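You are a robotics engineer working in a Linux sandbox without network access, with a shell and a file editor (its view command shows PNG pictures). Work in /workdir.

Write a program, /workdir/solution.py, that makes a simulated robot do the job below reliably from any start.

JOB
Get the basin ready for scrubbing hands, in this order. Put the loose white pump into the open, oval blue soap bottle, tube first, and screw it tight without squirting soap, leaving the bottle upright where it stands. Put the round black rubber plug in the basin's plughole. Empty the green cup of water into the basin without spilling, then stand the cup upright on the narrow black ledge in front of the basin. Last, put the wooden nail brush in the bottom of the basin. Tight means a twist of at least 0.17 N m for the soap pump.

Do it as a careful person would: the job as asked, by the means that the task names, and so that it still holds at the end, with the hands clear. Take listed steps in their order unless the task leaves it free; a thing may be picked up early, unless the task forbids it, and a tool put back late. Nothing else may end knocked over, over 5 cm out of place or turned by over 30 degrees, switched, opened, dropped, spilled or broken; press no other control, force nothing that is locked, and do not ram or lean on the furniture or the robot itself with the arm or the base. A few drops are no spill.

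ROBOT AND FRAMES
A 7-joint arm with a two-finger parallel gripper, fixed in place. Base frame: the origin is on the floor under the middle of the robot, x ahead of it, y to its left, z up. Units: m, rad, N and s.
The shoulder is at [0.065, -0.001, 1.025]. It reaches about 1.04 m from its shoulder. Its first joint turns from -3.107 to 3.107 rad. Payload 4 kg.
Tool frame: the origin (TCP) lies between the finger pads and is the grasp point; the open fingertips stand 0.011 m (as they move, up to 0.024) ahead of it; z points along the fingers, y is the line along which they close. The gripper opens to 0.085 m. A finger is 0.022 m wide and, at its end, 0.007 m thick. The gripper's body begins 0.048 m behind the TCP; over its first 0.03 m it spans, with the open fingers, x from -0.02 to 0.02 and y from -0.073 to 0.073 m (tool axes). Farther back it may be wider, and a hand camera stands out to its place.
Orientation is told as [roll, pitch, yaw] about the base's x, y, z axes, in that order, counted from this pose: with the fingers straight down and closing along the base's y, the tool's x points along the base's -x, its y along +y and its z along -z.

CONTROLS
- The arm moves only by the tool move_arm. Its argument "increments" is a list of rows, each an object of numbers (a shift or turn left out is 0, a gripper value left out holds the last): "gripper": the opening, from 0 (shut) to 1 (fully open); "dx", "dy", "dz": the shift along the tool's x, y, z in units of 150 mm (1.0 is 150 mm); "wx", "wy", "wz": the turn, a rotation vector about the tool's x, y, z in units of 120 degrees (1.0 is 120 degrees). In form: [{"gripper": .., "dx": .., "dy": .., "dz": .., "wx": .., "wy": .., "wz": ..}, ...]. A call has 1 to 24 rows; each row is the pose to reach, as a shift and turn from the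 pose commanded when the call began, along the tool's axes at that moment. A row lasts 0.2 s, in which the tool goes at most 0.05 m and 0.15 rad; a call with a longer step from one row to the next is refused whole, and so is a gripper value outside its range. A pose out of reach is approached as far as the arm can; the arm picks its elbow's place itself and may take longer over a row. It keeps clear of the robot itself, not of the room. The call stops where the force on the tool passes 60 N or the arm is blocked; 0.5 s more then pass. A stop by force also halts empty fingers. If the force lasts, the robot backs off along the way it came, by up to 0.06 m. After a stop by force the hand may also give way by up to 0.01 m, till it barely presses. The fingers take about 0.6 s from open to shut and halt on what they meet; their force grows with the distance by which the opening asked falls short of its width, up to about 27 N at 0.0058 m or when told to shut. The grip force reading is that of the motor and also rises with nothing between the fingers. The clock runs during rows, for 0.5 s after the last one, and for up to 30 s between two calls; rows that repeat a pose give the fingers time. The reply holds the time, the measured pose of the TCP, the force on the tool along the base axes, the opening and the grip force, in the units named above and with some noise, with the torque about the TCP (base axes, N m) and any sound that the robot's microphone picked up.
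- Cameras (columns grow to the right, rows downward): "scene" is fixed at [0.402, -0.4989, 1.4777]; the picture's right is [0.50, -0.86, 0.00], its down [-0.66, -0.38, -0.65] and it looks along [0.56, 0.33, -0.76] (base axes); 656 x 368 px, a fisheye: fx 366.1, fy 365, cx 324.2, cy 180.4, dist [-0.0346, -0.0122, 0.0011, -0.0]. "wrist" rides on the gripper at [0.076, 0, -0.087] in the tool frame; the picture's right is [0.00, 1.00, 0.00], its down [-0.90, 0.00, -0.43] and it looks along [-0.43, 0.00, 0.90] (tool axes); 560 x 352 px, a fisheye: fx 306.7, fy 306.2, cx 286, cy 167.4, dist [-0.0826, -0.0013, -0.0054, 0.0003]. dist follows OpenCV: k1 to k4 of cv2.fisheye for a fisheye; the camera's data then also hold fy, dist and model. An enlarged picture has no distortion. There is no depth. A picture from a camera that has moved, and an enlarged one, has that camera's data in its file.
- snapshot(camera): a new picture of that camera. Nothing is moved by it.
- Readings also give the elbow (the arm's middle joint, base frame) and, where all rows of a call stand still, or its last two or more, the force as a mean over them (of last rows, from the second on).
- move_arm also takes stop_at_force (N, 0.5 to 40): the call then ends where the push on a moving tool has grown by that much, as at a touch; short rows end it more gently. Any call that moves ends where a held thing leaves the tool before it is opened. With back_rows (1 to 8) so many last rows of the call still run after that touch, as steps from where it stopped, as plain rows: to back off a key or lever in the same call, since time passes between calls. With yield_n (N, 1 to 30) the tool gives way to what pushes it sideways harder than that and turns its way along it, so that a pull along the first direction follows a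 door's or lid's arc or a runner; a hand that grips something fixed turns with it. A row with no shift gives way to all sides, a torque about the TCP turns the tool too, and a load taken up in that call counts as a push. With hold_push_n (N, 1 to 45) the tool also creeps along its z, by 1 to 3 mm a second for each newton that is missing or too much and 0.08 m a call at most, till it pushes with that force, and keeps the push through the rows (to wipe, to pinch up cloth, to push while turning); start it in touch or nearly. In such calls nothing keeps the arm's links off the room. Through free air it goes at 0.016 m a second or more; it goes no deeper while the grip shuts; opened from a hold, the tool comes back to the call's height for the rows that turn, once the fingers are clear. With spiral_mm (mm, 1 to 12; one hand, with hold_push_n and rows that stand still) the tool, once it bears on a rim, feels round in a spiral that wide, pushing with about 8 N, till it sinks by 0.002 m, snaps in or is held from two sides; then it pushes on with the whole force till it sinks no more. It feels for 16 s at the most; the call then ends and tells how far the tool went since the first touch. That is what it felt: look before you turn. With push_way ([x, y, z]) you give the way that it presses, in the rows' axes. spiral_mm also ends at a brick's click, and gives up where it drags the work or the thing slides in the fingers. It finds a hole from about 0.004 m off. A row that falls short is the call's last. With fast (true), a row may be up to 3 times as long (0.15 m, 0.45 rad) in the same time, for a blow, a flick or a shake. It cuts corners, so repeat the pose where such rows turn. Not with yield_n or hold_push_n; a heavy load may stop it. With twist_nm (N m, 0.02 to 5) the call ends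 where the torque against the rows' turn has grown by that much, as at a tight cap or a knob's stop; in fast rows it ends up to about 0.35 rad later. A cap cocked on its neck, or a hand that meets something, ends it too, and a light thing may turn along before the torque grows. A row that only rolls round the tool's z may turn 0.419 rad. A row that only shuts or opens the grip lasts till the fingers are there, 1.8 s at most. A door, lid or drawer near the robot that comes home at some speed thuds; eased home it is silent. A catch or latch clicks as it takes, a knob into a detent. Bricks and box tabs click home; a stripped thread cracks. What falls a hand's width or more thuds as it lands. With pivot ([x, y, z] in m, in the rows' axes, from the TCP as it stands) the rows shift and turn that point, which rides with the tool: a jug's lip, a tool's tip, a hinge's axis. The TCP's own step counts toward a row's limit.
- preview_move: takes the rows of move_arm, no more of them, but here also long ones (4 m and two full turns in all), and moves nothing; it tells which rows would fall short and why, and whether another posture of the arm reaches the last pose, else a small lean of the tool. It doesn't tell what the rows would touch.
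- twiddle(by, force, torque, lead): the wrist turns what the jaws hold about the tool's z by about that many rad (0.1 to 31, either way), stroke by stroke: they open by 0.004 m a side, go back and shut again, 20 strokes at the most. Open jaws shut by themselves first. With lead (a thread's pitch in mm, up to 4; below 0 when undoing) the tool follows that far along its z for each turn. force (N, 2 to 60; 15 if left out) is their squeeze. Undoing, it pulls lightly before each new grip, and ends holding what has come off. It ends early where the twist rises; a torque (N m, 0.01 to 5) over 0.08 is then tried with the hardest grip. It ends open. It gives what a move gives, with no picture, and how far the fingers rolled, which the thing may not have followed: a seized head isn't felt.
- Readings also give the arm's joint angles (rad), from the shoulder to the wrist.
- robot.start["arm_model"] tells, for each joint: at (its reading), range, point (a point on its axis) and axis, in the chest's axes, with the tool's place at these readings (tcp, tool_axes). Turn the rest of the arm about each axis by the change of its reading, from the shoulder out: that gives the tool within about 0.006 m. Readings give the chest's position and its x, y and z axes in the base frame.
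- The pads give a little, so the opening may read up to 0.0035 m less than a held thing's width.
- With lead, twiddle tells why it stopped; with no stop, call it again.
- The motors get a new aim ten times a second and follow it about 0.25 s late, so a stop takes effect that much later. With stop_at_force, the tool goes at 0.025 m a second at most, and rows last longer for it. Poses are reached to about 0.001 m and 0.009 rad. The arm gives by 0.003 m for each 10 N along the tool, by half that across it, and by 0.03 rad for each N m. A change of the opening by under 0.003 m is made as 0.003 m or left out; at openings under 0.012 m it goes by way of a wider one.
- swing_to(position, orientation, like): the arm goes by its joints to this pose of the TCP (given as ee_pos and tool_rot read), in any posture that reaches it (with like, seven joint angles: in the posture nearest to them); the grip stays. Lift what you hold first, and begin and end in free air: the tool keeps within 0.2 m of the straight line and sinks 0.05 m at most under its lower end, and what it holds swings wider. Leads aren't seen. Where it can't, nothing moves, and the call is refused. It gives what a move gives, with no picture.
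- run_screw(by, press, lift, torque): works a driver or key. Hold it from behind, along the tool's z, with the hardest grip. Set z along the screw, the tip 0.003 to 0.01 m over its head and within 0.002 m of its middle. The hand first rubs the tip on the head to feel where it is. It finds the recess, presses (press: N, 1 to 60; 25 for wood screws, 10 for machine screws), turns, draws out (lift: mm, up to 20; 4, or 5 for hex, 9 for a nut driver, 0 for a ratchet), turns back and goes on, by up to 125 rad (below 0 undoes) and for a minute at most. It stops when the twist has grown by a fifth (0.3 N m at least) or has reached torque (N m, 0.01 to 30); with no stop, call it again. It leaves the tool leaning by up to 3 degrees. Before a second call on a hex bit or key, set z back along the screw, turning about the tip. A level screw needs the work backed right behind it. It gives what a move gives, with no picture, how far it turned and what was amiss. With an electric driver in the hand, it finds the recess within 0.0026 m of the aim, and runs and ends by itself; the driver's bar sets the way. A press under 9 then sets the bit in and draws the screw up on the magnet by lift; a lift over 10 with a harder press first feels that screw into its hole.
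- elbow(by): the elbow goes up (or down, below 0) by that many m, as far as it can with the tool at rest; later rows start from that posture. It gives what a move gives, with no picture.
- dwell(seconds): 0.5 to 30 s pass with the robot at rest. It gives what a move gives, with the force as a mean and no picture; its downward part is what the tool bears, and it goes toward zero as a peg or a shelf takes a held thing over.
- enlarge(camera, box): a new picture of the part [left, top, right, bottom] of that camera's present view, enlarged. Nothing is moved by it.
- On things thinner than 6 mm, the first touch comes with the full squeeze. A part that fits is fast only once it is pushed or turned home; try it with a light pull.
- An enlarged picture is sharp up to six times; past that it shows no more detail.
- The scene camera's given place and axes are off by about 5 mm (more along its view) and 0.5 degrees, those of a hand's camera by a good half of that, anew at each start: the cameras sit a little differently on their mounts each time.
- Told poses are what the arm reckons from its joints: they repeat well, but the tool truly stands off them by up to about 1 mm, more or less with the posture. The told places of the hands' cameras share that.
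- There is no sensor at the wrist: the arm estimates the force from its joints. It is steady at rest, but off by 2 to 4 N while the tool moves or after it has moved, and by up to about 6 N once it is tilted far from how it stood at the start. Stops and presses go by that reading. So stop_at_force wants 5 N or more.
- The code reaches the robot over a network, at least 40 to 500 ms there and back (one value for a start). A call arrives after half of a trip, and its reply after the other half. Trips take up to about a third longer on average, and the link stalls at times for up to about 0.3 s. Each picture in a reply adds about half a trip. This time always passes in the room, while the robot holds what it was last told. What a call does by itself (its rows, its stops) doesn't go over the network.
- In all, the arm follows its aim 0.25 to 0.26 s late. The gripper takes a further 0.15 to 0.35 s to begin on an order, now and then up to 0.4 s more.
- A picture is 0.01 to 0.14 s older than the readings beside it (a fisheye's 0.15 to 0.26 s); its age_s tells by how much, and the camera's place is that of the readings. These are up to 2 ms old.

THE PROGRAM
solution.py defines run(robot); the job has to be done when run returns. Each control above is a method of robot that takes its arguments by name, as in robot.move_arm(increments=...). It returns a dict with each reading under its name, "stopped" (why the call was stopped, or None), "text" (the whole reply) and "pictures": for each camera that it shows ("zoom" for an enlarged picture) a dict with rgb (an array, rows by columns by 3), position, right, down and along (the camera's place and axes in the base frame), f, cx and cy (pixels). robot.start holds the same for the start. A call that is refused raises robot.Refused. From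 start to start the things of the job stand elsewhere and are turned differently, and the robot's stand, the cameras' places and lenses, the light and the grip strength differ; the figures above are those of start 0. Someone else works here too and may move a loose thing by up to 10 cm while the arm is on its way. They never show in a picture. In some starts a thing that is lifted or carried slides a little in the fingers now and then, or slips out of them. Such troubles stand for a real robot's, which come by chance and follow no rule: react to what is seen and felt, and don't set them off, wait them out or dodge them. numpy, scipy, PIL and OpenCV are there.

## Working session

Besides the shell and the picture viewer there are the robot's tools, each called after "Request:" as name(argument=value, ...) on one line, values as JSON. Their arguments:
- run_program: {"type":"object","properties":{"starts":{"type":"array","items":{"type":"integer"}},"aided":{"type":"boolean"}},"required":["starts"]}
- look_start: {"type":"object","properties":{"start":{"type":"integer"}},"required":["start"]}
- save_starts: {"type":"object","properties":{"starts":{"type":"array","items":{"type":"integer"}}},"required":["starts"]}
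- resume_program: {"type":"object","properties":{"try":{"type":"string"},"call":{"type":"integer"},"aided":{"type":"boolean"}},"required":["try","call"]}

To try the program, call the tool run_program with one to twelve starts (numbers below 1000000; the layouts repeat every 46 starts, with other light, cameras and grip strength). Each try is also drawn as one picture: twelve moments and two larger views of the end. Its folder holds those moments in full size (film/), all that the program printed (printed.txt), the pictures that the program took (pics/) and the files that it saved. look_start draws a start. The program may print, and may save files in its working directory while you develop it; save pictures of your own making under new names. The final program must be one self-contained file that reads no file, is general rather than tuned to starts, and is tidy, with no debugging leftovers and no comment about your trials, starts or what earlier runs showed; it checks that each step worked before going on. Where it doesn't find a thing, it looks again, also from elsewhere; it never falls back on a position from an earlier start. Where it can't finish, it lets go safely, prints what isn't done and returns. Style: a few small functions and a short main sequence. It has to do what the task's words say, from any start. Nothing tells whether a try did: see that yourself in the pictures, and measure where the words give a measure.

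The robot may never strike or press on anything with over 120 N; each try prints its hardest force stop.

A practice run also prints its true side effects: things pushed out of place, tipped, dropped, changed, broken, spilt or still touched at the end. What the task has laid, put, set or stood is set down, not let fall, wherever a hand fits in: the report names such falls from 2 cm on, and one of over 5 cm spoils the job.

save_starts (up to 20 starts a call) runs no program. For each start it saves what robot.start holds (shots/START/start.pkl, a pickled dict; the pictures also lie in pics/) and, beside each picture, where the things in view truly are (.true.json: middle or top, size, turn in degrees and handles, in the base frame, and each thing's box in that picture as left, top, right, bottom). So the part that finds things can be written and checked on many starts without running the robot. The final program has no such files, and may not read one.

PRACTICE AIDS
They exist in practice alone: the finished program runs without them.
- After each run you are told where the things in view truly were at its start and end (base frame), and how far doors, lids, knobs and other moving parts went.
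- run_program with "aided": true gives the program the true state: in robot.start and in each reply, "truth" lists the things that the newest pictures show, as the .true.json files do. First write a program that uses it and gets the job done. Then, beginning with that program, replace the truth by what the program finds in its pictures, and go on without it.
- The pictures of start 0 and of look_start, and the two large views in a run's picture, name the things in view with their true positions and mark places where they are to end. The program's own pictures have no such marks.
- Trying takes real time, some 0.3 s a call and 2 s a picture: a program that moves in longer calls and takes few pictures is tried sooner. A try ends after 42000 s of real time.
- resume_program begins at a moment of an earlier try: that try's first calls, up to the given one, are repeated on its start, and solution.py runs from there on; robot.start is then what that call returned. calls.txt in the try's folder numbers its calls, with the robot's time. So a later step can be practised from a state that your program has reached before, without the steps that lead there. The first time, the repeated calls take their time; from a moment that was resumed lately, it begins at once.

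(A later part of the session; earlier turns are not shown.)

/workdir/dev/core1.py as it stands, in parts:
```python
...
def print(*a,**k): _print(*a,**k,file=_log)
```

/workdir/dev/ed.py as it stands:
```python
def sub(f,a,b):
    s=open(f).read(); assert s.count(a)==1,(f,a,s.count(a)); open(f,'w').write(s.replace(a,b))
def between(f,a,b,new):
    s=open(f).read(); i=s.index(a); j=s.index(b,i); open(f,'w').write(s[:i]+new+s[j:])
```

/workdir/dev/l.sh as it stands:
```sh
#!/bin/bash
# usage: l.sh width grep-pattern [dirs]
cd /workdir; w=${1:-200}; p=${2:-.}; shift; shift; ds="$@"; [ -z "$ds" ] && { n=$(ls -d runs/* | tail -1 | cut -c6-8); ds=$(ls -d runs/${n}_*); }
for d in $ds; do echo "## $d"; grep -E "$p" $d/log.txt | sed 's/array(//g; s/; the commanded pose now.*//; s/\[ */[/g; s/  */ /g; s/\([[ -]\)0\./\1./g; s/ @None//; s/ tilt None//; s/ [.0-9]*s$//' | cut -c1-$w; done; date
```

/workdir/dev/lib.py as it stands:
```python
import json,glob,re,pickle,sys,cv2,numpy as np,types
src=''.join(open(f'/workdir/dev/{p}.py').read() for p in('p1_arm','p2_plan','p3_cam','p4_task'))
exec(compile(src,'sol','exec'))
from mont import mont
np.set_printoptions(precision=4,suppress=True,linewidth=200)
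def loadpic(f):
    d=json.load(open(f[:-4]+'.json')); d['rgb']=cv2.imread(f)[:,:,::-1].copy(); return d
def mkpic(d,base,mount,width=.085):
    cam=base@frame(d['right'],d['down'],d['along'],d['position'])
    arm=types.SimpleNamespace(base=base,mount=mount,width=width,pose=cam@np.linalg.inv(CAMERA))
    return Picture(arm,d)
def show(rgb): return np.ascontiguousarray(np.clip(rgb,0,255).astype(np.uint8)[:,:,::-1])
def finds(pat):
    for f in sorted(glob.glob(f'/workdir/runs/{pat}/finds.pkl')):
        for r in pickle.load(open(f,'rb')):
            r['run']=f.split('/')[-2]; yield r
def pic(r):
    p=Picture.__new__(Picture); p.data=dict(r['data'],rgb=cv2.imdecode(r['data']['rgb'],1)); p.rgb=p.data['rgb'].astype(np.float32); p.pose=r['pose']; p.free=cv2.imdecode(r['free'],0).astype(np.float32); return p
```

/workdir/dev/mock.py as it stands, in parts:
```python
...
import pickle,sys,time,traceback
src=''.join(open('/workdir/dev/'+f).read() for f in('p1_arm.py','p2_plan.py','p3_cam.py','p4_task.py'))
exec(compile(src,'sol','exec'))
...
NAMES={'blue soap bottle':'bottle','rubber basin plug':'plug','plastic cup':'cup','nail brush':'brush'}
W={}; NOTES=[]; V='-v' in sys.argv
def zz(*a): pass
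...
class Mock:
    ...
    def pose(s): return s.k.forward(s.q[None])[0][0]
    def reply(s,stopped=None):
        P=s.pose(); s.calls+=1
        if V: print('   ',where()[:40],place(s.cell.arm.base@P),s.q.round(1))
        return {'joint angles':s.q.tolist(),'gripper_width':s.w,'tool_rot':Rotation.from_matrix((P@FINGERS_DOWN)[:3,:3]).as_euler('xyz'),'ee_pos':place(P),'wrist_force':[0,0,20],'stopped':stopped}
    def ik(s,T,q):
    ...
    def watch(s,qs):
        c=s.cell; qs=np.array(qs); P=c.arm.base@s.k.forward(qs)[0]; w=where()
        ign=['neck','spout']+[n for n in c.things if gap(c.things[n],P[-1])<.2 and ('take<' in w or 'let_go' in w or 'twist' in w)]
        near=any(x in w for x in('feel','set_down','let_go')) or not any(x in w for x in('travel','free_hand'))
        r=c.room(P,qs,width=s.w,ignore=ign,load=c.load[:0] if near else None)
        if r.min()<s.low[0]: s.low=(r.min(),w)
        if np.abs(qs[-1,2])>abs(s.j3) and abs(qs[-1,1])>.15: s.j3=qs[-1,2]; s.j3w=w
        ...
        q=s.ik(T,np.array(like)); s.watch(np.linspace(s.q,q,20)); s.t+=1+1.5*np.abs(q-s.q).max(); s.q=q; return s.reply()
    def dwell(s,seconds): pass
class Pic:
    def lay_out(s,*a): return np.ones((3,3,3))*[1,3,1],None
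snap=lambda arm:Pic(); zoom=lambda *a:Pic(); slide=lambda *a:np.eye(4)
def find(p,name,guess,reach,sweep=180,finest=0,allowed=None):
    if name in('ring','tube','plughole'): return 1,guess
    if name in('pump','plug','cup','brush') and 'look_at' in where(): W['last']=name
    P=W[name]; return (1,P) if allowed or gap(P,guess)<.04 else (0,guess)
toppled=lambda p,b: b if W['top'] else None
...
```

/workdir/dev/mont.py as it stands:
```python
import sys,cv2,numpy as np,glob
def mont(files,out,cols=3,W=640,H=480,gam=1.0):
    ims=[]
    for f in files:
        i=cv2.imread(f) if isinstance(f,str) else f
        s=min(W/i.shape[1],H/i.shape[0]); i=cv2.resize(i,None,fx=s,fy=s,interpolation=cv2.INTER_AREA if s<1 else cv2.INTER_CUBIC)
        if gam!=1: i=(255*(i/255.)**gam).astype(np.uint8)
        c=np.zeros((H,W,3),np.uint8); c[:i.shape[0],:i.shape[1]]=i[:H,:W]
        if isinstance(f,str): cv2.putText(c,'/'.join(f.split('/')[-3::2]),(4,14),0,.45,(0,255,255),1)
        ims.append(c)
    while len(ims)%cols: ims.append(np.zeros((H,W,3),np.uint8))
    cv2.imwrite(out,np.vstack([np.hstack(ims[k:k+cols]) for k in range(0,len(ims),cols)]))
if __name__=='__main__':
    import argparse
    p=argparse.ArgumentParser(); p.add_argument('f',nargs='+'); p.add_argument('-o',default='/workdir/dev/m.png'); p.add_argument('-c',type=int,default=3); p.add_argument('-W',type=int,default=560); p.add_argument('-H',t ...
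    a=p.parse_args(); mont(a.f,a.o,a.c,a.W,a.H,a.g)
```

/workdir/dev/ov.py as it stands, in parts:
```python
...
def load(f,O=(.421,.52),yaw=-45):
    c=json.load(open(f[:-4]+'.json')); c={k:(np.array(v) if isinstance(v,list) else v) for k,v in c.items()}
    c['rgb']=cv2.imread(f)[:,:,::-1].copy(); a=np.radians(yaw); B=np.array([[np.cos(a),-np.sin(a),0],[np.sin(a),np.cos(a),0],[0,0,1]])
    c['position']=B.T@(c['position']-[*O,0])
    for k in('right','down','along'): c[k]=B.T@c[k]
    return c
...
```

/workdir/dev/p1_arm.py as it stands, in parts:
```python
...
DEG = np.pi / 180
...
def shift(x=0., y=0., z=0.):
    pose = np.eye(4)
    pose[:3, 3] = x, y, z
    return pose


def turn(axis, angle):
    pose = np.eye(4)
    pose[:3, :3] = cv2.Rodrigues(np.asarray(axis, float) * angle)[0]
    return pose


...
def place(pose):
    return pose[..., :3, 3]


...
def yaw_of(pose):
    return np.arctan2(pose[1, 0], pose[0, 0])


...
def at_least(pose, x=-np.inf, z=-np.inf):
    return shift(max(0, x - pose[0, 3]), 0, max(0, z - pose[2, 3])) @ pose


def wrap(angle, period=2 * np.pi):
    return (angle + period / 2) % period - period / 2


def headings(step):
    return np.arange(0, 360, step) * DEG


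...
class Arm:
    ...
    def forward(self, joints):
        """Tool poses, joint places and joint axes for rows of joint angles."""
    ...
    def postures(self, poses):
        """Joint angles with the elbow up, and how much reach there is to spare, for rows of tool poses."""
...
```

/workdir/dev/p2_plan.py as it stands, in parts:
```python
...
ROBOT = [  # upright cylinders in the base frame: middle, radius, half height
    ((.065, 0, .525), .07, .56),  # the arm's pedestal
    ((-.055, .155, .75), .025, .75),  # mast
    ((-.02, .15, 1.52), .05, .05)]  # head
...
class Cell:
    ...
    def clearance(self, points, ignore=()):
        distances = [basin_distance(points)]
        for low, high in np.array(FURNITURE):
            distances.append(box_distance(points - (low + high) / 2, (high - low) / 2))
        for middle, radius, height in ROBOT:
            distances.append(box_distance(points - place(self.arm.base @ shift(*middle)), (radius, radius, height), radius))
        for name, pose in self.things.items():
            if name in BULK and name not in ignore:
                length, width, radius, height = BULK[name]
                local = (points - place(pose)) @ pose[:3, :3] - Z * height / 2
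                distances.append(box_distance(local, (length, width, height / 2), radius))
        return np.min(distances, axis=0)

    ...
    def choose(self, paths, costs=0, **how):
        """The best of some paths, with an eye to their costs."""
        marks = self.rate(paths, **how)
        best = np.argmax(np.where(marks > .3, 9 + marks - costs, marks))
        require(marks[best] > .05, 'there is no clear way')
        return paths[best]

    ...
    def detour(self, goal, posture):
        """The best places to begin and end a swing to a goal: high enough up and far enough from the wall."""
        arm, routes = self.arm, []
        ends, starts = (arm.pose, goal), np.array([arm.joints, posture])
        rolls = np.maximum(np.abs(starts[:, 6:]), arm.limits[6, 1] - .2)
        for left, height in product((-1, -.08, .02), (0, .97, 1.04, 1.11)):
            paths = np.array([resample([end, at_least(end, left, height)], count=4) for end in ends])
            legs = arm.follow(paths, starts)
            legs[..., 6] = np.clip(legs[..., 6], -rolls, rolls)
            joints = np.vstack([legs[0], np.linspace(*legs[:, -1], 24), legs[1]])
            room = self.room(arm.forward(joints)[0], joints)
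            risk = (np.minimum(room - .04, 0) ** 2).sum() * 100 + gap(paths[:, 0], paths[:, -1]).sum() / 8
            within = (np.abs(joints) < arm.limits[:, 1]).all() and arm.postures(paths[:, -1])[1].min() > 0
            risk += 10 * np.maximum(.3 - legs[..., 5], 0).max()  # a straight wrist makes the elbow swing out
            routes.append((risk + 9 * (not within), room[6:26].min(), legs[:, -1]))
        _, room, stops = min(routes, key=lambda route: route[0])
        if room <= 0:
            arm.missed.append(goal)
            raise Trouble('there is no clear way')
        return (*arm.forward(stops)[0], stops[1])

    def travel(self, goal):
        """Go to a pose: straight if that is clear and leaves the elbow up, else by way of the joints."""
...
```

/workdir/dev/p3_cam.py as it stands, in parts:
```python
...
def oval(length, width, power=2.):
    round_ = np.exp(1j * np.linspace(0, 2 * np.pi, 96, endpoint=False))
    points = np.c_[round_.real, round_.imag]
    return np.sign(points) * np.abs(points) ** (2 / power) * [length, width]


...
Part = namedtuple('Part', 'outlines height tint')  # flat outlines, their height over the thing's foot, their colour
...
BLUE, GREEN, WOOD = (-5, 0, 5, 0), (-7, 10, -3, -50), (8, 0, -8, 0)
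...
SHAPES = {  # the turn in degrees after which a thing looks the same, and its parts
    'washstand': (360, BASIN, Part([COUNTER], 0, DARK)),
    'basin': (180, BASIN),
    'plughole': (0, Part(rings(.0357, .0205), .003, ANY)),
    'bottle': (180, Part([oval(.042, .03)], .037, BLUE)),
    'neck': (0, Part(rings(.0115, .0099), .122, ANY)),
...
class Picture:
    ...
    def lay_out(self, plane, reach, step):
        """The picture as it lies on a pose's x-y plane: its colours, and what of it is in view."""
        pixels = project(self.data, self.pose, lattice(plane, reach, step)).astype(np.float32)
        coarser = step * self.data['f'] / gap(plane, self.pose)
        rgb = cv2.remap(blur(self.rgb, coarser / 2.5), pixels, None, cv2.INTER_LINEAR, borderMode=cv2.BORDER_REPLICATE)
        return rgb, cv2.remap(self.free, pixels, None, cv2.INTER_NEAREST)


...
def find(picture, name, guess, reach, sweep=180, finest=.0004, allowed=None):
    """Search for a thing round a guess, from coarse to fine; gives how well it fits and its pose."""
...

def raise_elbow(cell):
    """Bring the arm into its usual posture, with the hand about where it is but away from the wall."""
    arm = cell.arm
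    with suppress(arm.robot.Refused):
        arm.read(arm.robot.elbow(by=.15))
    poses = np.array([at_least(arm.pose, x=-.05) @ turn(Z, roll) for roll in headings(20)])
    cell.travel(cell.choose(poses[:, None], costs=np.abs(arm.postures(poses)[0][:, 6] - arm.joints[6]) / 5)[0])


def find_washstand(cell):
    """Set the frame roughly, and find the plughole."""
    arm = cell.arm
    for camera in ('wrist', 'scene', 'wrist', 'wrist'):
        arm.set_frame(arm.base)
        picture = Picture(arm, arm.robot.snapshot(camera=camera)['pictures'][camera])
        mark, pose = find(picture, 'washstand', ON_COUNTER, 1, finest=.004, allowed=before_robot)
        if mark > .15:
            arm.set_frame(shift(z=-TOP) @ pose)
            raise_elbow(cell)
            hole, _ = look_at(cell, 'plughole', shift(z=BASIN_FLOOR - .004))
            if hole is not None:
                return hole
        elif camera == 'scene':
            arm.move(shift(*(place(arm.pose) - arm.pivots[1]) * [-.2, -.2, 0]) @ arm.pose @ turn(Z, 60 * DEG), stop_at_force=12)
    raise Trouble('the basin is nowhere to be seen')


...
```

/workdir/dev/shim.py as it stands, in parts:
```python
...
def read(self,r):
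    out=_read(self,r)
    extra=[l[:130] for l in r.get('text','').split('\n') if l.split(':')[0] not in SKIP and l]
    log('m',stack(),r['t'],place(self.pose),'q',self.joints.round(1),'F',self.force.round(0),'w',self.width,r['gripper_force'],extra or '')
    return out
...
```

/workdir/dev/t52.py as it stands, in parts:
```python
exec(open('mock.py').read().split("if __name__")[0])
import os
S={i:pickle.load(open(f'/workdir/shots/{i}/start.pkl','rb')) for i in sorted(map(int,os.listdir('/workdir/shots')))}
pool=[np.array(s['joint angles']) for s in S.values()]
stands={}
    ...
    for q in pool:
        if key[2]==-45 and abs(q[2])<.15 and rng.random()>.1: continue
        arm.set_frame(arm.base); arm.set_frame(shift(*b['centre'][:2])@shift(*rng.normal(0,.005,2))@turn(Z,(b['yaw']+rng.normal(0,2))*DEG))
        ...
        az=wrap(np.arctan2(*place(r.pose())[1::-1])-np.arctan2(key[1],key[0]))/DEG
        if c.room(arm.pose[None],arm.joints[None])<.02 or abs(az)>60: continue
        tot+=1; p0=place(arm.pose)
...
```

```bash
cd /workdir/dev && cat > e1.py <<'EOF'
from ed import *
f='p3_cam.py'
between(f,'def raise_elbow(cell):','def find_washstand','''def raise_elbow(cell):
    """Bring an arm that leans sideways upright, with the hand about where it is but away from the wall."""
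    arm = cell.arm
    if abs(arm.joints[2]) > .5:
        arm.read(arm.robot.elbow(by=.15))
        poses = np.array([at_least(arm.pose, x) @ turn(Z, roll) for x in (-.05, .1) for roll in headings(20)])
        cell.travel(cell.choose(poses[:, None], costs=np.abs(arm.postures(poses)[0][:, 6] - arm.joints[6]) / 5)[0])


''')
f='p2_plan.py'
sub(f,"        for middle, radius, height in ROBOT:","        for middle, radius, height in [] if 'robot' in ignore else ROBOT:")
sub(f,'''room[6:26].min(), legs[:, -1]))
        _, room, stops = min(routes, key=lambda route: route[0])
        if room <= 0:
''','''joints[6:26], legs[:, -1]))
        _, swing, stops = min(routes, key=lambda route: route[0])
        if self.room(arm.forward(swing)[0], swing, ignore=['robot']).min() <= 0:  # the robot keeps clear of itself
''')
sub('mock.py',"    def dwell(s,seconds): pass","""    def dwell(s,seconds): pass
    def elbow(s,by):
        T=s.pose()
        for _ in range(60):
            q=s.q.copy(); q[1]*=.95; q=s.ik(T,q)
            if abs(q[6])>2.9 or abs(s.q[1])<.2: break
            s.q=q
        return s.reply()""")
s=open('t52.py').read()
s=s.replace("if key[2]==-45 and abs(q[2])<.15 and rng.random()>.1: continue","if key[2]==-45 and abs(q[2])<.15 and abs(q[0])<1.35 and rng.random()>.1: continue")
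s=s.replace("c.room(arm.pose[None],arm.joints[None])<.02","c.room(arm.pose[None],arm.joints[None],ignore=['robot'])<.01")
open('t52.py','w').write(s)
s=open('mock.py').read()
s=s.replace("ign=['neck','spout']+","ign=['neck','spout']+IGN+").replace("W={}; NOTES=[];","W={}; IGN=[]; NOTES=[];")
open('mock.py','w').write(s)
sub('t52.py','import os\n','import os\nIGN.append("robot")\n')
EOF
python3 e1.py; export OMP_NUM_THREADS=1; time (python3 t52.py 0 > m0.txt 2>&1 & python3 t52.py 1 > m1.txt 2>&1; wait); cut -c1-150 m0.txt m1.txt
```

```text
0 (0.53, 0.56, -45.0) 1
    [ 0.31 -0.5   1.17] [-2.  -0.4 -1.3  1.4 -0.4  1.8 -2.5] there is no clear way
2 (0.56, -0.46, -135.0) 1
    [-0.16 -0.45  1.17] [-2.  -0.4 -1.3  1.4 -0.4  1.8 -2.5] there is no clear way
5 (0.49, 0.52, -45.0) 1
    [ 0.3  -0.46  1.17] [-2.  -0.4 -1.3  1.4 -0.4  1.8 -2.5] there is no clear way
7 (0.67, 0.07, -90.0) 1
    [ 0.07 -0.3   1.17] [-2.  -0.4 -1.3  1.4 -0.4  1.8 -2.5] there is no clear way
9 (0.46, 0.56, -45.0) 1
    [ 0.35 -0.46  1.17] [-2.  -0.4 -1.3  1.4 -0.4  1.8 -2.5] there is no clear way
44 (0.53, 0.63, -45.0) 1
    [ 0.36 -0.55  1.17] [-2.  -0.4 -1.3  1.4 -0.4  1.8 -2.5] there is no clear way
6 of 220
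1 (0.42, 0.52, -45.0) 1
    [ 0.35 -0.4   1.17] [-2.  -0.4 -1.3  1.4 -0.4  1.8 -2.5] there is no clear way
4 (0.49, 0.59, -45.0) 1
    [ 0.35 -0.5   1.17] [-2.  -0.4 -1.3  1.4 -0.4  1.8 -2.5] there is no clear way
6 (0.46, 0.63, -45.0) 1
    [ 0.37 -0.52  1.17] [-2.  -0.4 -1.3  1.4 -0.4  1.8 -2.5] there is no clear way
8 (0.42, 0.59, -45.0) 1
    [ 0.42 -0.44  1.17] [-2.  -0.4 -1.3  1.4 -0.4  1.8 -2.5] there is no clear way
11 (0.46, 0.48, -45.0) 1
    [ 0.3  -0.41  1.17] [-2.  -0.4 -1.3  1.4 -0.4  1.8 -2.5] there is no clear way
33 (0.39, 0.56, -45.0) 1
    [ 0.36 -0.44  1.17] [-2.  -0.4 -1.3  1.4 -0.4  1.8 -2.5] there is no clear way
6 of 238
real	0m54.976s
user	1m44.073s
sys	0m0.890s
```

```bash
cd /workdir/dev && ./l.sh 190 '=====|!!|  H |  S |  P |f .*(spout|locate_bottle|neck|tube)' runs/059_start226 | grep -v "refused swing" | head -90
```

```text
## runs/059_start226
===== get_bearings [. . .]
===== insert_pump [.226 2.5965 2.6639]
 f look_at<locate<locate_bott neck 1.18 [.0149 -.2508] 0 off 13.7 err [-.8 1.2] 0 z .805 tilt 0
 f look_at<locate<locate_bott neck .97 [.0149 -.2508] 0 off .0 err [-.8 1.2] 0 z .805 tilt 0
 f locate_bottle<insert_pump bottle .58 [.0149 -.2508] -3 off .0 err [-.8 1.2] 3 z .805 tilt 0
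 H pump in tool [-1.5 -.9 -.6] world [1.2 -1.4 -.5] tilt 90 expected 90 @ None None
 f insert_pump tube .69 [.0089 -.2069] 155 off 4.0
 H pump in tool [.6 .2 -3.2] world [2.9 .3 1.6] tilt 2 expected 0 @ None None
 P -8.0 .41
 P -1.6 .40
 P -1.6 .51
 P 4.0 .77
 S bend 3.8 [-2.5608 . -11.354 ] tilt 2.5
 H pump in tool [-3.9 .1 5.5] world [-6.6 -1.3 -.8] tilt 5 expected 0 @ None None
!! the tube does not go in insert_pump
 f look_at<locate<locate_bott neck 1.10 [.0147 -.2508] 0 off 13.5 err [-1. 1.2] 0 z .805 tilt 0
 f look_at<locate<locate_bott neck .91 [.0151 -.2511] 0 off .5 err [-.5 .9] 0 z .805 tilt 0
 f locate_bottle<insert_pump bottle .63 [.0151 -.2511] -4 off .0 err [-.5 .9] 1 z .805 tilt 0
 H pump in tool [.4 .4 1. ] world [-.7 .7 -.5] tilt 90 expected 90 @ None None
 f insert_pump tube .66 [.012 -.2071] 155 off 5.3
 H pump in tool [.4 1.4 .6] world [.1 -1.4 -.7] tilt 1 expected 1 @ None None
 P .0 .45
 P .0 .46
 P .4 .56
 P .0 .89
 S bend 5.1 [. . .] tilt .0
 H pump in tool [.3 .4 .8] world [-.3 -.5 -.8] tilt 0 expected 0 @ None None
 H pump in tool [1. 1. .4] world [.5 -.9 -1. ] tilt 0 expected 0 @ None None
===== tighten_pump [.226 2.5965 2.6639]
 f look_at<locate<locate_bott spout .72 [.0157 -.2504] 115 off .8 err [-.7 .9] -1 z .817 tilt 0
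 f locate_bottle<locate_spout bottle .37 [.0157 -.2504] 174 off .0 err [-.7 .9] 2 z .805 tilt 0
 f look_at<locate<locate_bott spout .69 [.0131 -.2488] -14 off 3.1 err [-.5 1.1] -0 z .816 tilt 0
 f locate_bottle<locate_spout bottle .43 [.0131 -.2488] -13 off .0 err [-.5 1.1] 1 z .805 tilt 0
 f look_at<locate<locate_bott spout .68 [.0127 -.248 ] -144 off .9 err [-.2 1.1] 0 z .815 tilt 0
 f locate_bottle<locate_spout bottle .34 [.0127 -.248 ] 166 off .0 err [-.2 1.1] 2 z .805 tilt 0
 f look_at<locate<locate_bott spout .69 [.0122 -.2487] 86 off .9 err [-.7 .4] -1 z .814 tilt 0
 f locate_bottle<locate_spout bottle .31 [.0122 -.2487] 166 off .0 err [-.7 .4] 2 z .805 tilt 0
 f look_at<locate<locate_bott spout .66 [.0109 -.2469] -44 off 2.2 err [-1.2 1.6] -1 z .813 tilt 0
 f locate_bottle<locate_spout bottle .37 [.0109 -.2469] -18 off .0 err [-1.2 1.6] -2 z .805 tilt 0
 f look_at<locate<locate_bott spout .68 [.0095 -.2475] -172 off 1.6 err [.2 1. ] 0 z .813 tilt 0
 f locate_bottle<locate_spout bottle .19 [.0095 -.2475] -139 off .0 err [.2 1. ] -25 z .805 tilt 0
 f look_at<locate<locate_bott spout .68 [.0092 -.2468] -41 off .7 err [-.8 1. ] 1 z .813 tilt 0
 f locate_bottle<locate_spout bottle .49 [.0092 -.2468] 16 off .0 err [-.8 1. ] 1 z .805 tilt 0
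!! the pump has come loose again tighten_pump
 f look_at<locate<locate_bott spout .67 [.009 -.2468] -41 off .3 err [-1. 1.] 1 z .813 tilt 0
 f locate_bottle<locate_spout bottle .47 [.009 -.2468] 16 off .0 err [-1. 1.] 1 z .805 tilt 0
 f look_at<locate<locate_bott spout .68 [.0071 -.2463] -170 off 2.0 err [.6 .7] -0 z .813 tilt 0
 f locate_bottle<locate_spout bottle .21 [.0071 -.2463] -137 off .0 err [.6 .7] -24 z .805 tilt 0
 f look_at<locate<locate_bott spout .67 [.0058 -.244 ] -40 off 2.6 err [-.6 1.6] -0 z .813 tilt 0
 f locate_bottle<locate_spout bottle .45 [.0058 -.244 ] 17 off .0 err [-.6 1.6] -0 z .805 tilt 0
!! the pump has come loose again tighten_pump
 f look_at<locate<locate_bott spout .68 [.0056 -.2438] -40 off .4 err [-.9 1.9] -0 z .813 tilt 0
 f locate_bottle<locate_spout bottle .42 [.0056 -.2438] 17 off .0 err [-.9 1.9] -0 z .805 tilt 0
 f look_at<locate<locate_bott spout .68 [.0044 -.2435] -169 off 1.2 err [. 1.4] 0 z .813 tilt 0
 f locate_bottle<locate_spout bottle .24 [.0044 -.2435] -116 off .0 err [. 1.4] -4 z .805 tilt 0
 f look_at<locate<locate_bott spout .64 [.0033 -.2415] -59 off 2.3 err [-.4 1.3] -0 z .813 tilt 0
 f locate_bottle<locate_spout bottle .40 [.0033 -.2415] -4 off .0 err [-.4 1.3] -3 z .805 tilt 0
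===== put_plug [.226 2.5965 2.6639]
 H plug in tool [-.2 .2 -.1] world [.3 -.1 . ] tilt 0 expected 0 @ None None
 H plug in tool [-.8 .3 .7] world [.7 -. -.8] tilt 1 expected 0 @ None None
 H plug in tool [-1.4 .9 -.3] world [1.7 -.3 -. ] tilt 1 expected 0 @ None None
 H plug in tool [-1.4 1.4 .3] world [1.9 .6 -.6] tilt 0 expected 0 @ None None
===== empty_cup [.226 2.5965 2.6639]
 H cup in tool [.6 .8 .8] world [1. -.8 . ] tilt 0 expected 0 @ None None
 H cup in tool [.6 .6 .5] world [.8 -.6 .2] tilt 0 expected 0 @ None None
 H cup in tool [3.2 -. -1.6] world [.2 .5 3.5] tilt 3 expected 0 @ None None
 H cup in tool [3.8 .6 -1. ] world [2.4 1.6 -2.7] tilt 114 expected 68 @ None None
 H cup in tool [3.2 .3 -1.4] world [-.7 .3 3.4] tilt 3 expected 0 @ None None
===== put_brush [.226 2.5965 2.6639]
 H brush in tool [.7 1.7 -.5] world [-1. -1.6 . ] tilt 0 expected 0 @ None None
 H brush in tool [.4 1.1 .1] world [-1.1 -.3 -.2] tilt 11 expected 11 @ None None
 H brush in tool [-. 1.9 -.3] world [-1.9 -. .3] tilt 11 expected 11 @ None None
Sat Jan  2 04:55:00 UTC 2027
```

```bash
cd /workdir/dev && cat > t53.py <<'EOF'
exec(open('lib.py').read())
rows=[]
for r in finds('0[345]*'):
    for f in r['finds']:
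        if f['name']=='bottle' and f['reach']==0 and f['true'] is not None:
            e=wrap(yaw_of(f['found'])-yaw_of(f['true']),np.pi)/DEG
            rows.append((abs(e),r,f))
print(len(rows),np.percentile([a for a,_,_ in rows],[50,90,95,99,100]))
rows.sort(key=lambda x:-x[0]); ims=[]
for a,r,f in rows[:10]:
    p=pic(r); G=shift(*place(f['guess']))
    im=show(p.lay_out(G@shift(z=.037),(125,125),.0006)[0]*2)
    for P,c in((f['true'],(0,255,0)),(f['found'],(0,0,255))):
        pts=oval(.042,.03)@turn(Z,yaw_of(P))[:2,:2].T/.0006+125
        for x,y in pts[::3].astype(int): cv2.circle(im,(int(x),int(y)),1,c,-1)
    im=np.ascontiguousarray(im[::-1]); cv2.putText(im,'%s %.0f m%.2f'%(r['run'][4:],a,f['mark']),(2,12),0,.45,(0,255,255),1); ims.append(im)
cv2.imwrite('/tmp/a.png',np.vstack([np.hstack(ims[:5]),np.hstack(ims[5:10])]))
pickle.dump([(r,f) for _,r,f in rows],open('/tmp/bottles.pkl','wb'))
EOF
python3 t53.py
```

```text
272 [ 1.5     4.5     6.3625 46.58   83.25  ]
```

View /tmp/a.png

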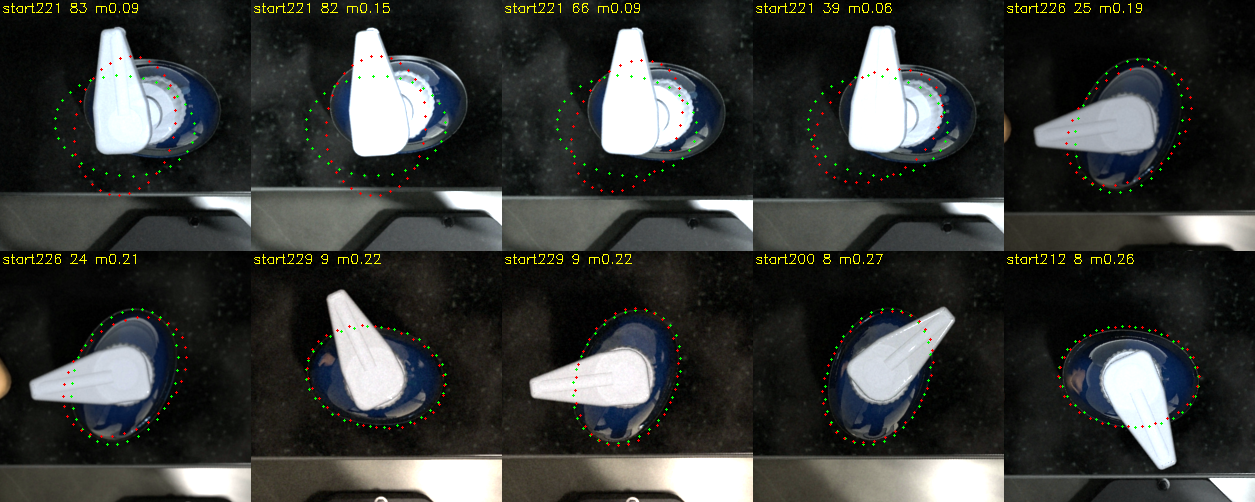

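```bash
cd /workdir/dev && cat > t54.py <<'EOF'
exec(open('lib.py').read())
D=[(pic(r),f) for r,f in pickle.load(open('/tmp/bottles.pkl','rb'))[4:]]
D=D[:60]+D[60::4]
def test(*parts):
    SHAPES['bottle']=(180,*parts); E=[];M=[]
    for p,f in D:
        m,P=find(p,'bottle',f['guess'],0); E.append(wrap(yaw_of(P)-yaw_of(f['true']),np.pi)/DEG); M.append(m)
    return 'err %s  marks %s'%(np.percentile(np.abs(E),[50,90,98,100]).round(1),np.percentile(M,[0,10,50]).round(2))
for spec in eval(sys.argv[1]):
    print(spec,test(*[Part([oval(a/1000,b/1000)],h/1000,BLUE) for a,b,h in spec]),flush=True)
EOF
export OMP_NUM_THREADS=1; python3 t54.py '[[(42,30,37)],[(41,28,37)],[(40,27,37)],[(39,26,37)],[(41,27,50)],[(39,26,60)]]' > m0.txt & python3 t54.py '[[(42,30,37),(40,27,37)],[(41,28,37),(39,26,37)],[(42,28,37)],[(42,27,37)],[(38,25,37)]]' > m1.txt; wait; cat m0.txt m1.txt
```

```text
[(42, 30, 37)] err [ 2.5  6.3  9.  24.8]  marks [0.18 0.26 0.36]
[(41, 28, 37)] err [ 6.   9.5 12.2 13.2]  marks [0.21 0.27 0.36]
[(40, 27, 37)] err [11.1 14.5 16.7 17. ]  marks [0.19 0.26 0.31]
[(39, 26, 37)] err [13.  16.7 17.7 18. ]  marks [0.2  0.24 0.28]
[(41, 27, 50)] err [ 2.   6.  16.5 23. ]  marks [0.17 0.25 0.32]
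[(39, 26, 60)] err [ 3.5  6.2  8.4 16.5]  marks [0.22 0.26 0.34]
[(42, 30, 37), (40, 27, 37)] err [ 3.   7.5 10.2 12.3]  marks [0.21 0.24 0.31]
[(41, 28, 37), (39, 26, 37)] err [ 6.7 11.  12.9 15. ]  marks [0.21 0.24 0.29]
[(42, 28, 37)] err [2.8 6.  8.  8.8]  marks [0.22 0.27 0.34]
[(42, 27, 37)] err [ 6.  13.5 17.  18.5]  marks [0.19 0.23 0.29]
[(38, 25, 37)] err [ 6.  17.2 22.3 24. ]  marks [0.17 0.2  0.25]
```

```bash
cd /workdir/dev && export OMP_NUM_THREADS=1; time (python3 t54.py '[[(42,29,37)],[(42.5,29,37)],[(43,29,37)],[(42,28.5,45)],[(41,28,50)],[(41,28.5,50)],[(40,27,60)],[(40,28,60)],[(41,28,60)]]' > m0.txt & python3 t54.py '[[(42,30,37),(42,28,37)],[(42,30,37),(39,26,60)],[(42,29,37),(40,27,60)],[(42,29,30),(41,28,50)],[(42,30,20),(42,28,37),(39,26,60)]]' > m1.txt; wait); cat m0.txt m1.txt
```

```text
[(42, 29, 37)] err [ 1.5  5.9  8.7 20.3]  marks [0.21 0.27 0.41]
[(42.5, 29, 37)] err [ 1.4  6.   8.4 20.3]  marks [0.2  0.25 0.37]
[(43, 29, 37)] err [ 1.5  6.  23.3 27.5]  marks [0.15 0.24 0.34]
[(42, 28.5, 45)] err [ 1.5  6.5 23.3 29. ]  marks [0.15 0.23 0.35]
[(41, 28, 50)] err [ 1.5  6.  20.8 29. ]  marks [0.15 0.24 0.37]
[(41, 28.5, 50)] err [ 2.3  6.5 22.5 26. ]  marks [0.15 0.22 0.34]
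[(40, 27, 60)] err [ 1.5  6.  23.8 27.5]  marks [0.16 0.24 0.36]
[(40, 28, 60)] err [ 3.   8.9 28.5 36. ]  marks [0.1  0.19 0.3 ]
[(41, 28, 60)] err [ 6.  19.  33.1 36.5]  marks [0.1  0.17 0.26]
[(42, 30, 37), (42, 28, 37)] err [2.  5.5 6.9 9. ]  marks [0.21 0.26 0.34]
[(42, 30, 37), (39, 26, 60)] err [1.8 5.5 6.9 9. ]  marks [0.21 0.26 0.34]
[(42, 29, 37), (40, 27, 60)] err [ 1.5  5.7  9.  24.5]  marks [0.18 0.25 0.38]
[(42, 29, 30), (41, 28, 50)] err [ 1.5  4.5  9.8 23. ]  marks [0.18 0.27 0.36]
[(42, 30, 20), (42, 28, 37), (39, 26, 60)] err [ 3.6  7.5 10.3 15. ]  marks [0.24 0.27 0.33]
real	3m39.680s
user	6m37.564s
sys	0m2.927s
```

```bash
cd /workdir/dev && ./l.sh 150 'feel_for<put_plug|reach<put_plug|free_hand|  H plug|f .*(ring|plug )' runs/059_start226 | cut -c1-130 | awk 'NR<16 || NR>42' | head -50; for d in ../runs/059_start2{27,28,29,30,31,33} ../runs/045*; do grep -E '^m .*put_plug' $d/log.txt | grep -E "feel_for|touch|reach<put" | awk '{printf "%s ", $0 ~ /reach/ ? "r" : "t"; match($0,/\[[^]]*\]/); n=split(substr($0,RSTART+1,RLENGTH-2),a," "); printf "%s  ", a[n]}'; echo; done
```

```text
## runs/059_start226
 f find_washstand<get_bearing washstand .43 [.4165 .5878] -45 off 720.4 err [-4.5 -3.2] 0 z .808 tilt 0
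 f get_bearings basin .62 [-.0013 .0079] 0 off 8.0 err [-2.2 2.4] -0 z .808 tilt 0
 f survey plug 1.21 [.2496 -.2288] 0 off 128.5 err [-2.3 3.4] 0 z .763 tilt 0
m press<free_hand 100.6 [.0152 -.2508 .9152] q [.6 .7 -. 1.7 -.8 1.2 -.7] F [-1. -. 2.] w .0275 30.6 
m grip<free_hand 101.4 [.0151 -.2507 .9152] q [.6 .7 -. 1.7 -.8 1.2 -.7] F [-1. -1. 2.] w .0275 30.0 
m free_hand 103.4 [.0152 -.2506 1.039 ] q [.6 .5 -. 1.6 -.8 1.5 -1. ] F [-. 1. -2.] w .0275 30.9 
m swing<travel<free_hand 113.4 [.1461 -.2595 1.0399] q [.3 .3 . 1.8 -.7 1.3 2. ] F [-1. . 1.] w .0275 31.1 
m reach<travel<free_hand 114.8 [.1465 -.2592 .886 ] q [.3 .5 -. 2. -.9 .9 2.4] F [-1. . 1.] w .0275 30.2 
m free_hand 120.2 [.1096 -.2467 .7805] q [.3 .8 -.2 2.1 -1.2 .6 2.7] F [. -. .] w .0275 30.6 
m free_hand 121.8 [.1099 -.247 .7701] q [.3 .8 -.2 2.1 -1.2 .6 2.7] F [-. 1. 2.] w .0275 31.1 ["stopped in row 5: the force on the
m grip<let_go<free_hand 123.0 [.1098 -.2471 .7701] q [.3 .8 -.2 2.1 -1.2 .6 2.7] F [-1. 1. 1.] w .0475 .0 
m let_go<free_hand 124.9 [.128 -.2531 .8926] q [.3 .5 -.1 2. -.9 .9 2.3] F [-. . -.] w .0475 .1 
 f survey plug 1.21 [.2496 -.2288] 0 off 128.5 err [-2.3 3.4] 0 z .763 tilt 0
m press<free_hand 380.3 [.0176 -.2777 1.0028] q [1.1 .1 -.1 2.1 .1 .6 -.2] F [. 1. 1.] w .0848 .1 
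m feel_for<put_plug 590.7 [.0088 -.009 .8181] q [.9 1. -.1 1. -.1 1. .9] F [-1. -. 1.] w .004 27.3 ["stopped in row 5: the force o
m feel_for<put_plug 596.1 [.008 -.0091 .8172] q [.9 1. -.1 1. -.1 1. .9] F [1. -4. 1.] w .004 27.3 
m feel_for<put_plug 601.5 [.0081 -.0085 .8181] q [.9 1. -.1 1. -.1 1. .9] F [1. -6. 2.] w .004 27.3 
m feel_for<put_plug 603.0 [.0077 -.0093 .8179] q [.9 1. -.1 1. -.1 1. .9] F [-. . .] w .004 27.3 ["stopped in row 5: the force on 
m feel_for<put_plug 608.4 [.0082 -.0092 .817 ] q [.9 1. -.1 1. -.1 1. .9] F [. -6. 2.] w .004 28.1 
m feel_for<put_plug 613.8 [.0087 -.0083 .8185] q [.9 1. -.1 1. -.1 1. .9] F [-1. -5. 1.] w .004 27.1 
m feel_for<put_plug 615.3 [.0087 -.0083 .8187] q [.9 1. -.1 1. -.1 1. .9] F [-1. -3. 1.] w .004 27.5 ["stopped in row 5: the force
m feel_for<put_plug 620.7 [.0085 -.008 .8189] q [.9 1. -.1 1. -.1 1. .9] F [1. -3. 3.] w .004 27.5 
m feel_for<put_plug 626.1 [.0082 -.0079 .819 ] q [.9 1. -.1 1. -.1 1. .9] F [2. -6. 3.] w .004 27.3 
m feel_for<put_plug 627.7 [.008 -.008 .819] q [.9 1. -.1 1. -.1 1. .9] F [1. -3. 2.] w .004 27.8 ["stopped in row 5: the force on 
m feel_for<put_plug 633.1 [.0069 -.01 .8185] q [.9 1. -.1 1. -.1 1. .9] F [1. -. .] w .004 27.7 
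m feel_for<put_plug 638.5 [.008 -.0085 .8196] q [.9 1. -.1 1. -.1 1. .9] F [. . 1.] w .004 27.5 
m feel_for<put_plug 640.0 [.0081 -.0088 .8182] q [.9 1. -.1 1. -.1 1. .9] F [-1. -1. 1.] w .004 27.7 ["stopped in row 4: the force
m feel_for<put_plug 645.3 [.0099 -.0097 .8187] q [.9 1. -.1 1. -.1 1. .9] F [-4. 1. 1.] w .004 27.4 
m feel_for<put_plug 650.7 [.009 -.0093 .8178] q [.9 1. -.1 1. -.1 1. .9] F [-2. -2. 2.] w .004 27.5 
m feel_for<put_plug 652.3 [.009 -.0095 .8177] q [.9 1. -.1 1. -.1 1. .9] F [-2. -3. 3.] w .004 27.1 ["stopped in row 5: the force 
m feel_for<put_plug 657.6 [.0089 -.009 .8177] q [.9 1. -.1 1. -.1 1. .9] F [-3. -5. 4.] w .004 27.5 
m feel_for<put_plug 663.0 [.0086 -.0086 .818 ] q [.9 1. -.1 1. -.1 1. .9] F [-2. -8. 5.] w .004 27.4 
m feel_for<put_plug 664.5 [.0089 -.0093 .8178] q [.9 1. -.1 1. -.1 1. .9] F [-1. -2. 2.] w .004 27.6 ["stopped in row 5: the force
m feel_for<put_plug 669.9 [.0082 -.0094 .8169] q [.9 1. -.1 1. -.1 1. .9] F [1. -5. 2.] w .004 27.4 
m feel_for<put_plug 675.3 [.0087 -.0088 .818 ] q [.9 1. -.1 1. -.1 1. .9] F [-. -6. 3.] w .004 27.2 
m feel_for<put_plug 676.9 [.0086 -.0089 .818 ] q [.9 1. -.1 1. -.1 1. .9] F [. -3. 2.] w .004 27.2 ["stopped in row 5: the force o
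m feel_for<put_plug 682.3 [.0088 -.0083 .8185] q [.9 1. -.1 .9 -.1 1.1 .9] F [2. -10. 4.] w .004 27.6 
m feel_for<put_plug 687.7 [.0087 -.0082 .8187] q [.9 1. -.1 1. -.1 1. .9] F [2. -12. 7.] w .004 27.5 
m press<free_hand 688.9 [.0087 -.0077 .8194] q [.9 1. -.1 1. -.1 1. .9] F [1. -8. 1.] w .004 27.4 
m grip<free_hand 689.6 [.0086 -.0076 .8196] q [.9 1. -.1 1. -.1 1. .9] F [1. -8. 1.] w .004 27.5 
m free_hand 691.8 [.0092 -.0054 .9519] q [.9 .9 -.1 .8 -.1 1.3 .9] F [-. . .] w .004 27.4 
m reach<travel<free_hand 693.2 [.0199 -.0052 1.0404] q [.9 .9 -.1 .5 -.1 1.6 .9] F [1. 1. -.] w .004 27.2 
m swing<travel<free_hand 696.7 [.2654 -.2424 1.0401] q [.4 .3 -. 1.6 -.2 1.2 1.2] F [-1. 1. -.] w .004 27.1 
m reach<travel<free_hand 698.2 [.2646 -.2419 .916 ] q [.4 .4 -.1 1.8 -.2 .8 1.3] F [-. . 1.] w .004 27.3 
m free_hand 703.6 [.2557 -.2338 .7985] q [.4 .6 -.1 1.9 -.3 .5 1.4] F [. -. 2.] w .004 27.4 
m free_hand 705.2 [.2565 -.2345 .7881] q [.4 .7 -.1 1.9 -.3 .5 1.4] F [-1. . 3.] w .004 27.2 ["stopped in row 5: the force on the 
m grip<let_go<free_hand 706.3 [.2564 -.2343 .7881] q [.4 .7 -.1 1.9 -.3 .5 1.4] F [-1. . 3.] w .0447 .1 
m let_go<free_hand 708.1 [.2615 -.2381 .918 ] q [.4 .4 -.1 1.8 -.2 .8 1.3] F [-1. 1. -1.] w .0447 .1 
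 f survey plug 1.21 [.2505 -.2288] 0 off 129.2 err [-3.4 2.7] 0 z .763 tilt 0
r 0.8959  r 0.8282  t 0.8152  
r 0.896  r 0.8304  t 0.8164  
r 0.8959  r 0.8289  t 0.8157  
r 0.8949  r 0.8306  t 0.8163  
r 0.8947  r 0.8292  t 0.8141  
r 0.8957  r 0.831  t 0.8196  t 0.8211  t 0.8199  t 0.8196  t 0.8207  t 0.8199  t 0.8199  t 0.8203  t 0.8209  t 0.8209  t 0.8208  t 0.8209  t 0.8162  
r 0.895  r 0.8291  t 0.8227  t 0.815  
r 0.8969  r 0.8299  t 0.8233  t 0.8168  
r 0.8968  r 0.8294  t 0.8236  t 0.8163  
r 0.8941  r 0.8283  t 0.8227  t 0.8144  

r 0.8972  r 0.831  r 0.8298  t 0.8248  t 0.8165  
```

```bash
cd /workdir/dev && cat t48.py; for f in $(ls -d ../runs/05[269]*/log.txt ../runs/045*/log.txt); do grep -E "^  P |^  S |  H pump|slid too" $f | awk -v f=${f:8:12} '/  P /{s=s" "$2"("$3")"} /  S /{print f, s, "|", $4,$5,$6,$7,$8,$9,$10; s=""} /slid too/{print f,s,"TOO FAR"; s=""}' ; done | grep -v "\[0\. 0\. 0\.\]" | cut -c1-150
```

```text
exec(open("lib.py").read())
def log(*a): OUT.append(' '.join(str(x) for x in a).replace('  P','').replace('0.','.'))
def P(d):
    p=Picture.__new__(Picture); p.data=d['data']; p.rgb=d['data']['rgb'].astype(np.float32); p.pose=d['pose']; p.free=np.ones(p.rgb.shape[:2],np.float32); return p
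def true_in_tool(k):
    t=k['true']; c=place(k['base']@shift(*t['pump']['centre'])); h=place(k['base']@shift(*t['head']['centre'])) if 'head' in t else c
    return carry(np.linalg.inv(k['tool']),np.array([c,h]))
CASES=[]
for f in sorted(glob.glob('/workdir/runs/*/keep.pkl')):
    K=pickle.load(open(f,'rb'))
    for i,k in enumerate(K):
        if k['name']!='slide': continue
        pics=[P(d) for d in k['pics']]; lying=k['lying']; a,b=K[i-2],K[i-1]
        tube=find(pics[1],'tube',lying@shift(.098),(.001,.007),sweep=12)[1]; bend=np.linalg.inv(lying)[1]@tube[:,3]
        collar=np.linalg.inv(a['tool'])@lying; d=(true_in_tool(b)-true_in_tool(a))@collar[:3,:3]*1000
        CASES.append((f[14:-9],pics,lying,bend,d))
if __name__=='__main__':
    for name,pics,lying,bend,d in CASES:
        OUT=[]
        try: s=slide(pics[:2],pics[2:],lying,bend); r='fwd %.1f side %.1f tilt %.1f -> mid %.1f'%(s[0,3]*1e3,s[2,3]*1e3,s[2,0]/DEG,(s@shift(.047))[2,3]*1e3)
        except Trouble as e: r=str(e)
        print(name,'|'.join(OUT),'=>',r,' TRUE mid',d[0,[0,2]].round(1))
045_start219  0.0(0.54) 0.0(0.48) 0.0(0.63) 22.0(0.67) | [ 3.7565 0. -9.6774] tilt -7.2 
045_start221  -0.4(0.56) -0.4(0.47) 0.4(0.59) 3.6(0.65) | [ 0.5643 0. -2.5514] tilt -0.7 
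052_start205  -1.2(0.38) -1.6(0.41) -1.2(0.43) 7.2(0.64) | [-1.0248 0. -2.1286] tilt -3.3  
052_start217  -0.8(0.54) -1.2(0.46) 0.4(0.46) 6.0(0.55) TOO FAR
052_start217  -2.8(0.56) -2.4(0.45) -3.6(0.46) 6.0(0.63) | [-2.4145 0. -2.1603] tilt -4.1  
052_start221  -0.8(0.56) -1.2(0.51) 0.4(0.58) 6.0(0.62) | [ 0.5889 0. -4.1841] tilt -1.3 
056_start217  -2.4(0.53) -2.8(0.46) -1.6(0.45) 7.6(0.56) TOO FAR
059_start226  -8.0(0.41) -1.6(0.40) -1.6(0.51) 4.0(0.77) | [ -2.5608 0. -11.354 ] tilt 2.5
059_start228  0.4(0.48) 0.4(0.44) 0.8(0.63) 5.2(0.71) | [ 1.6919 0. -2.7004] tilt -1.3 
```

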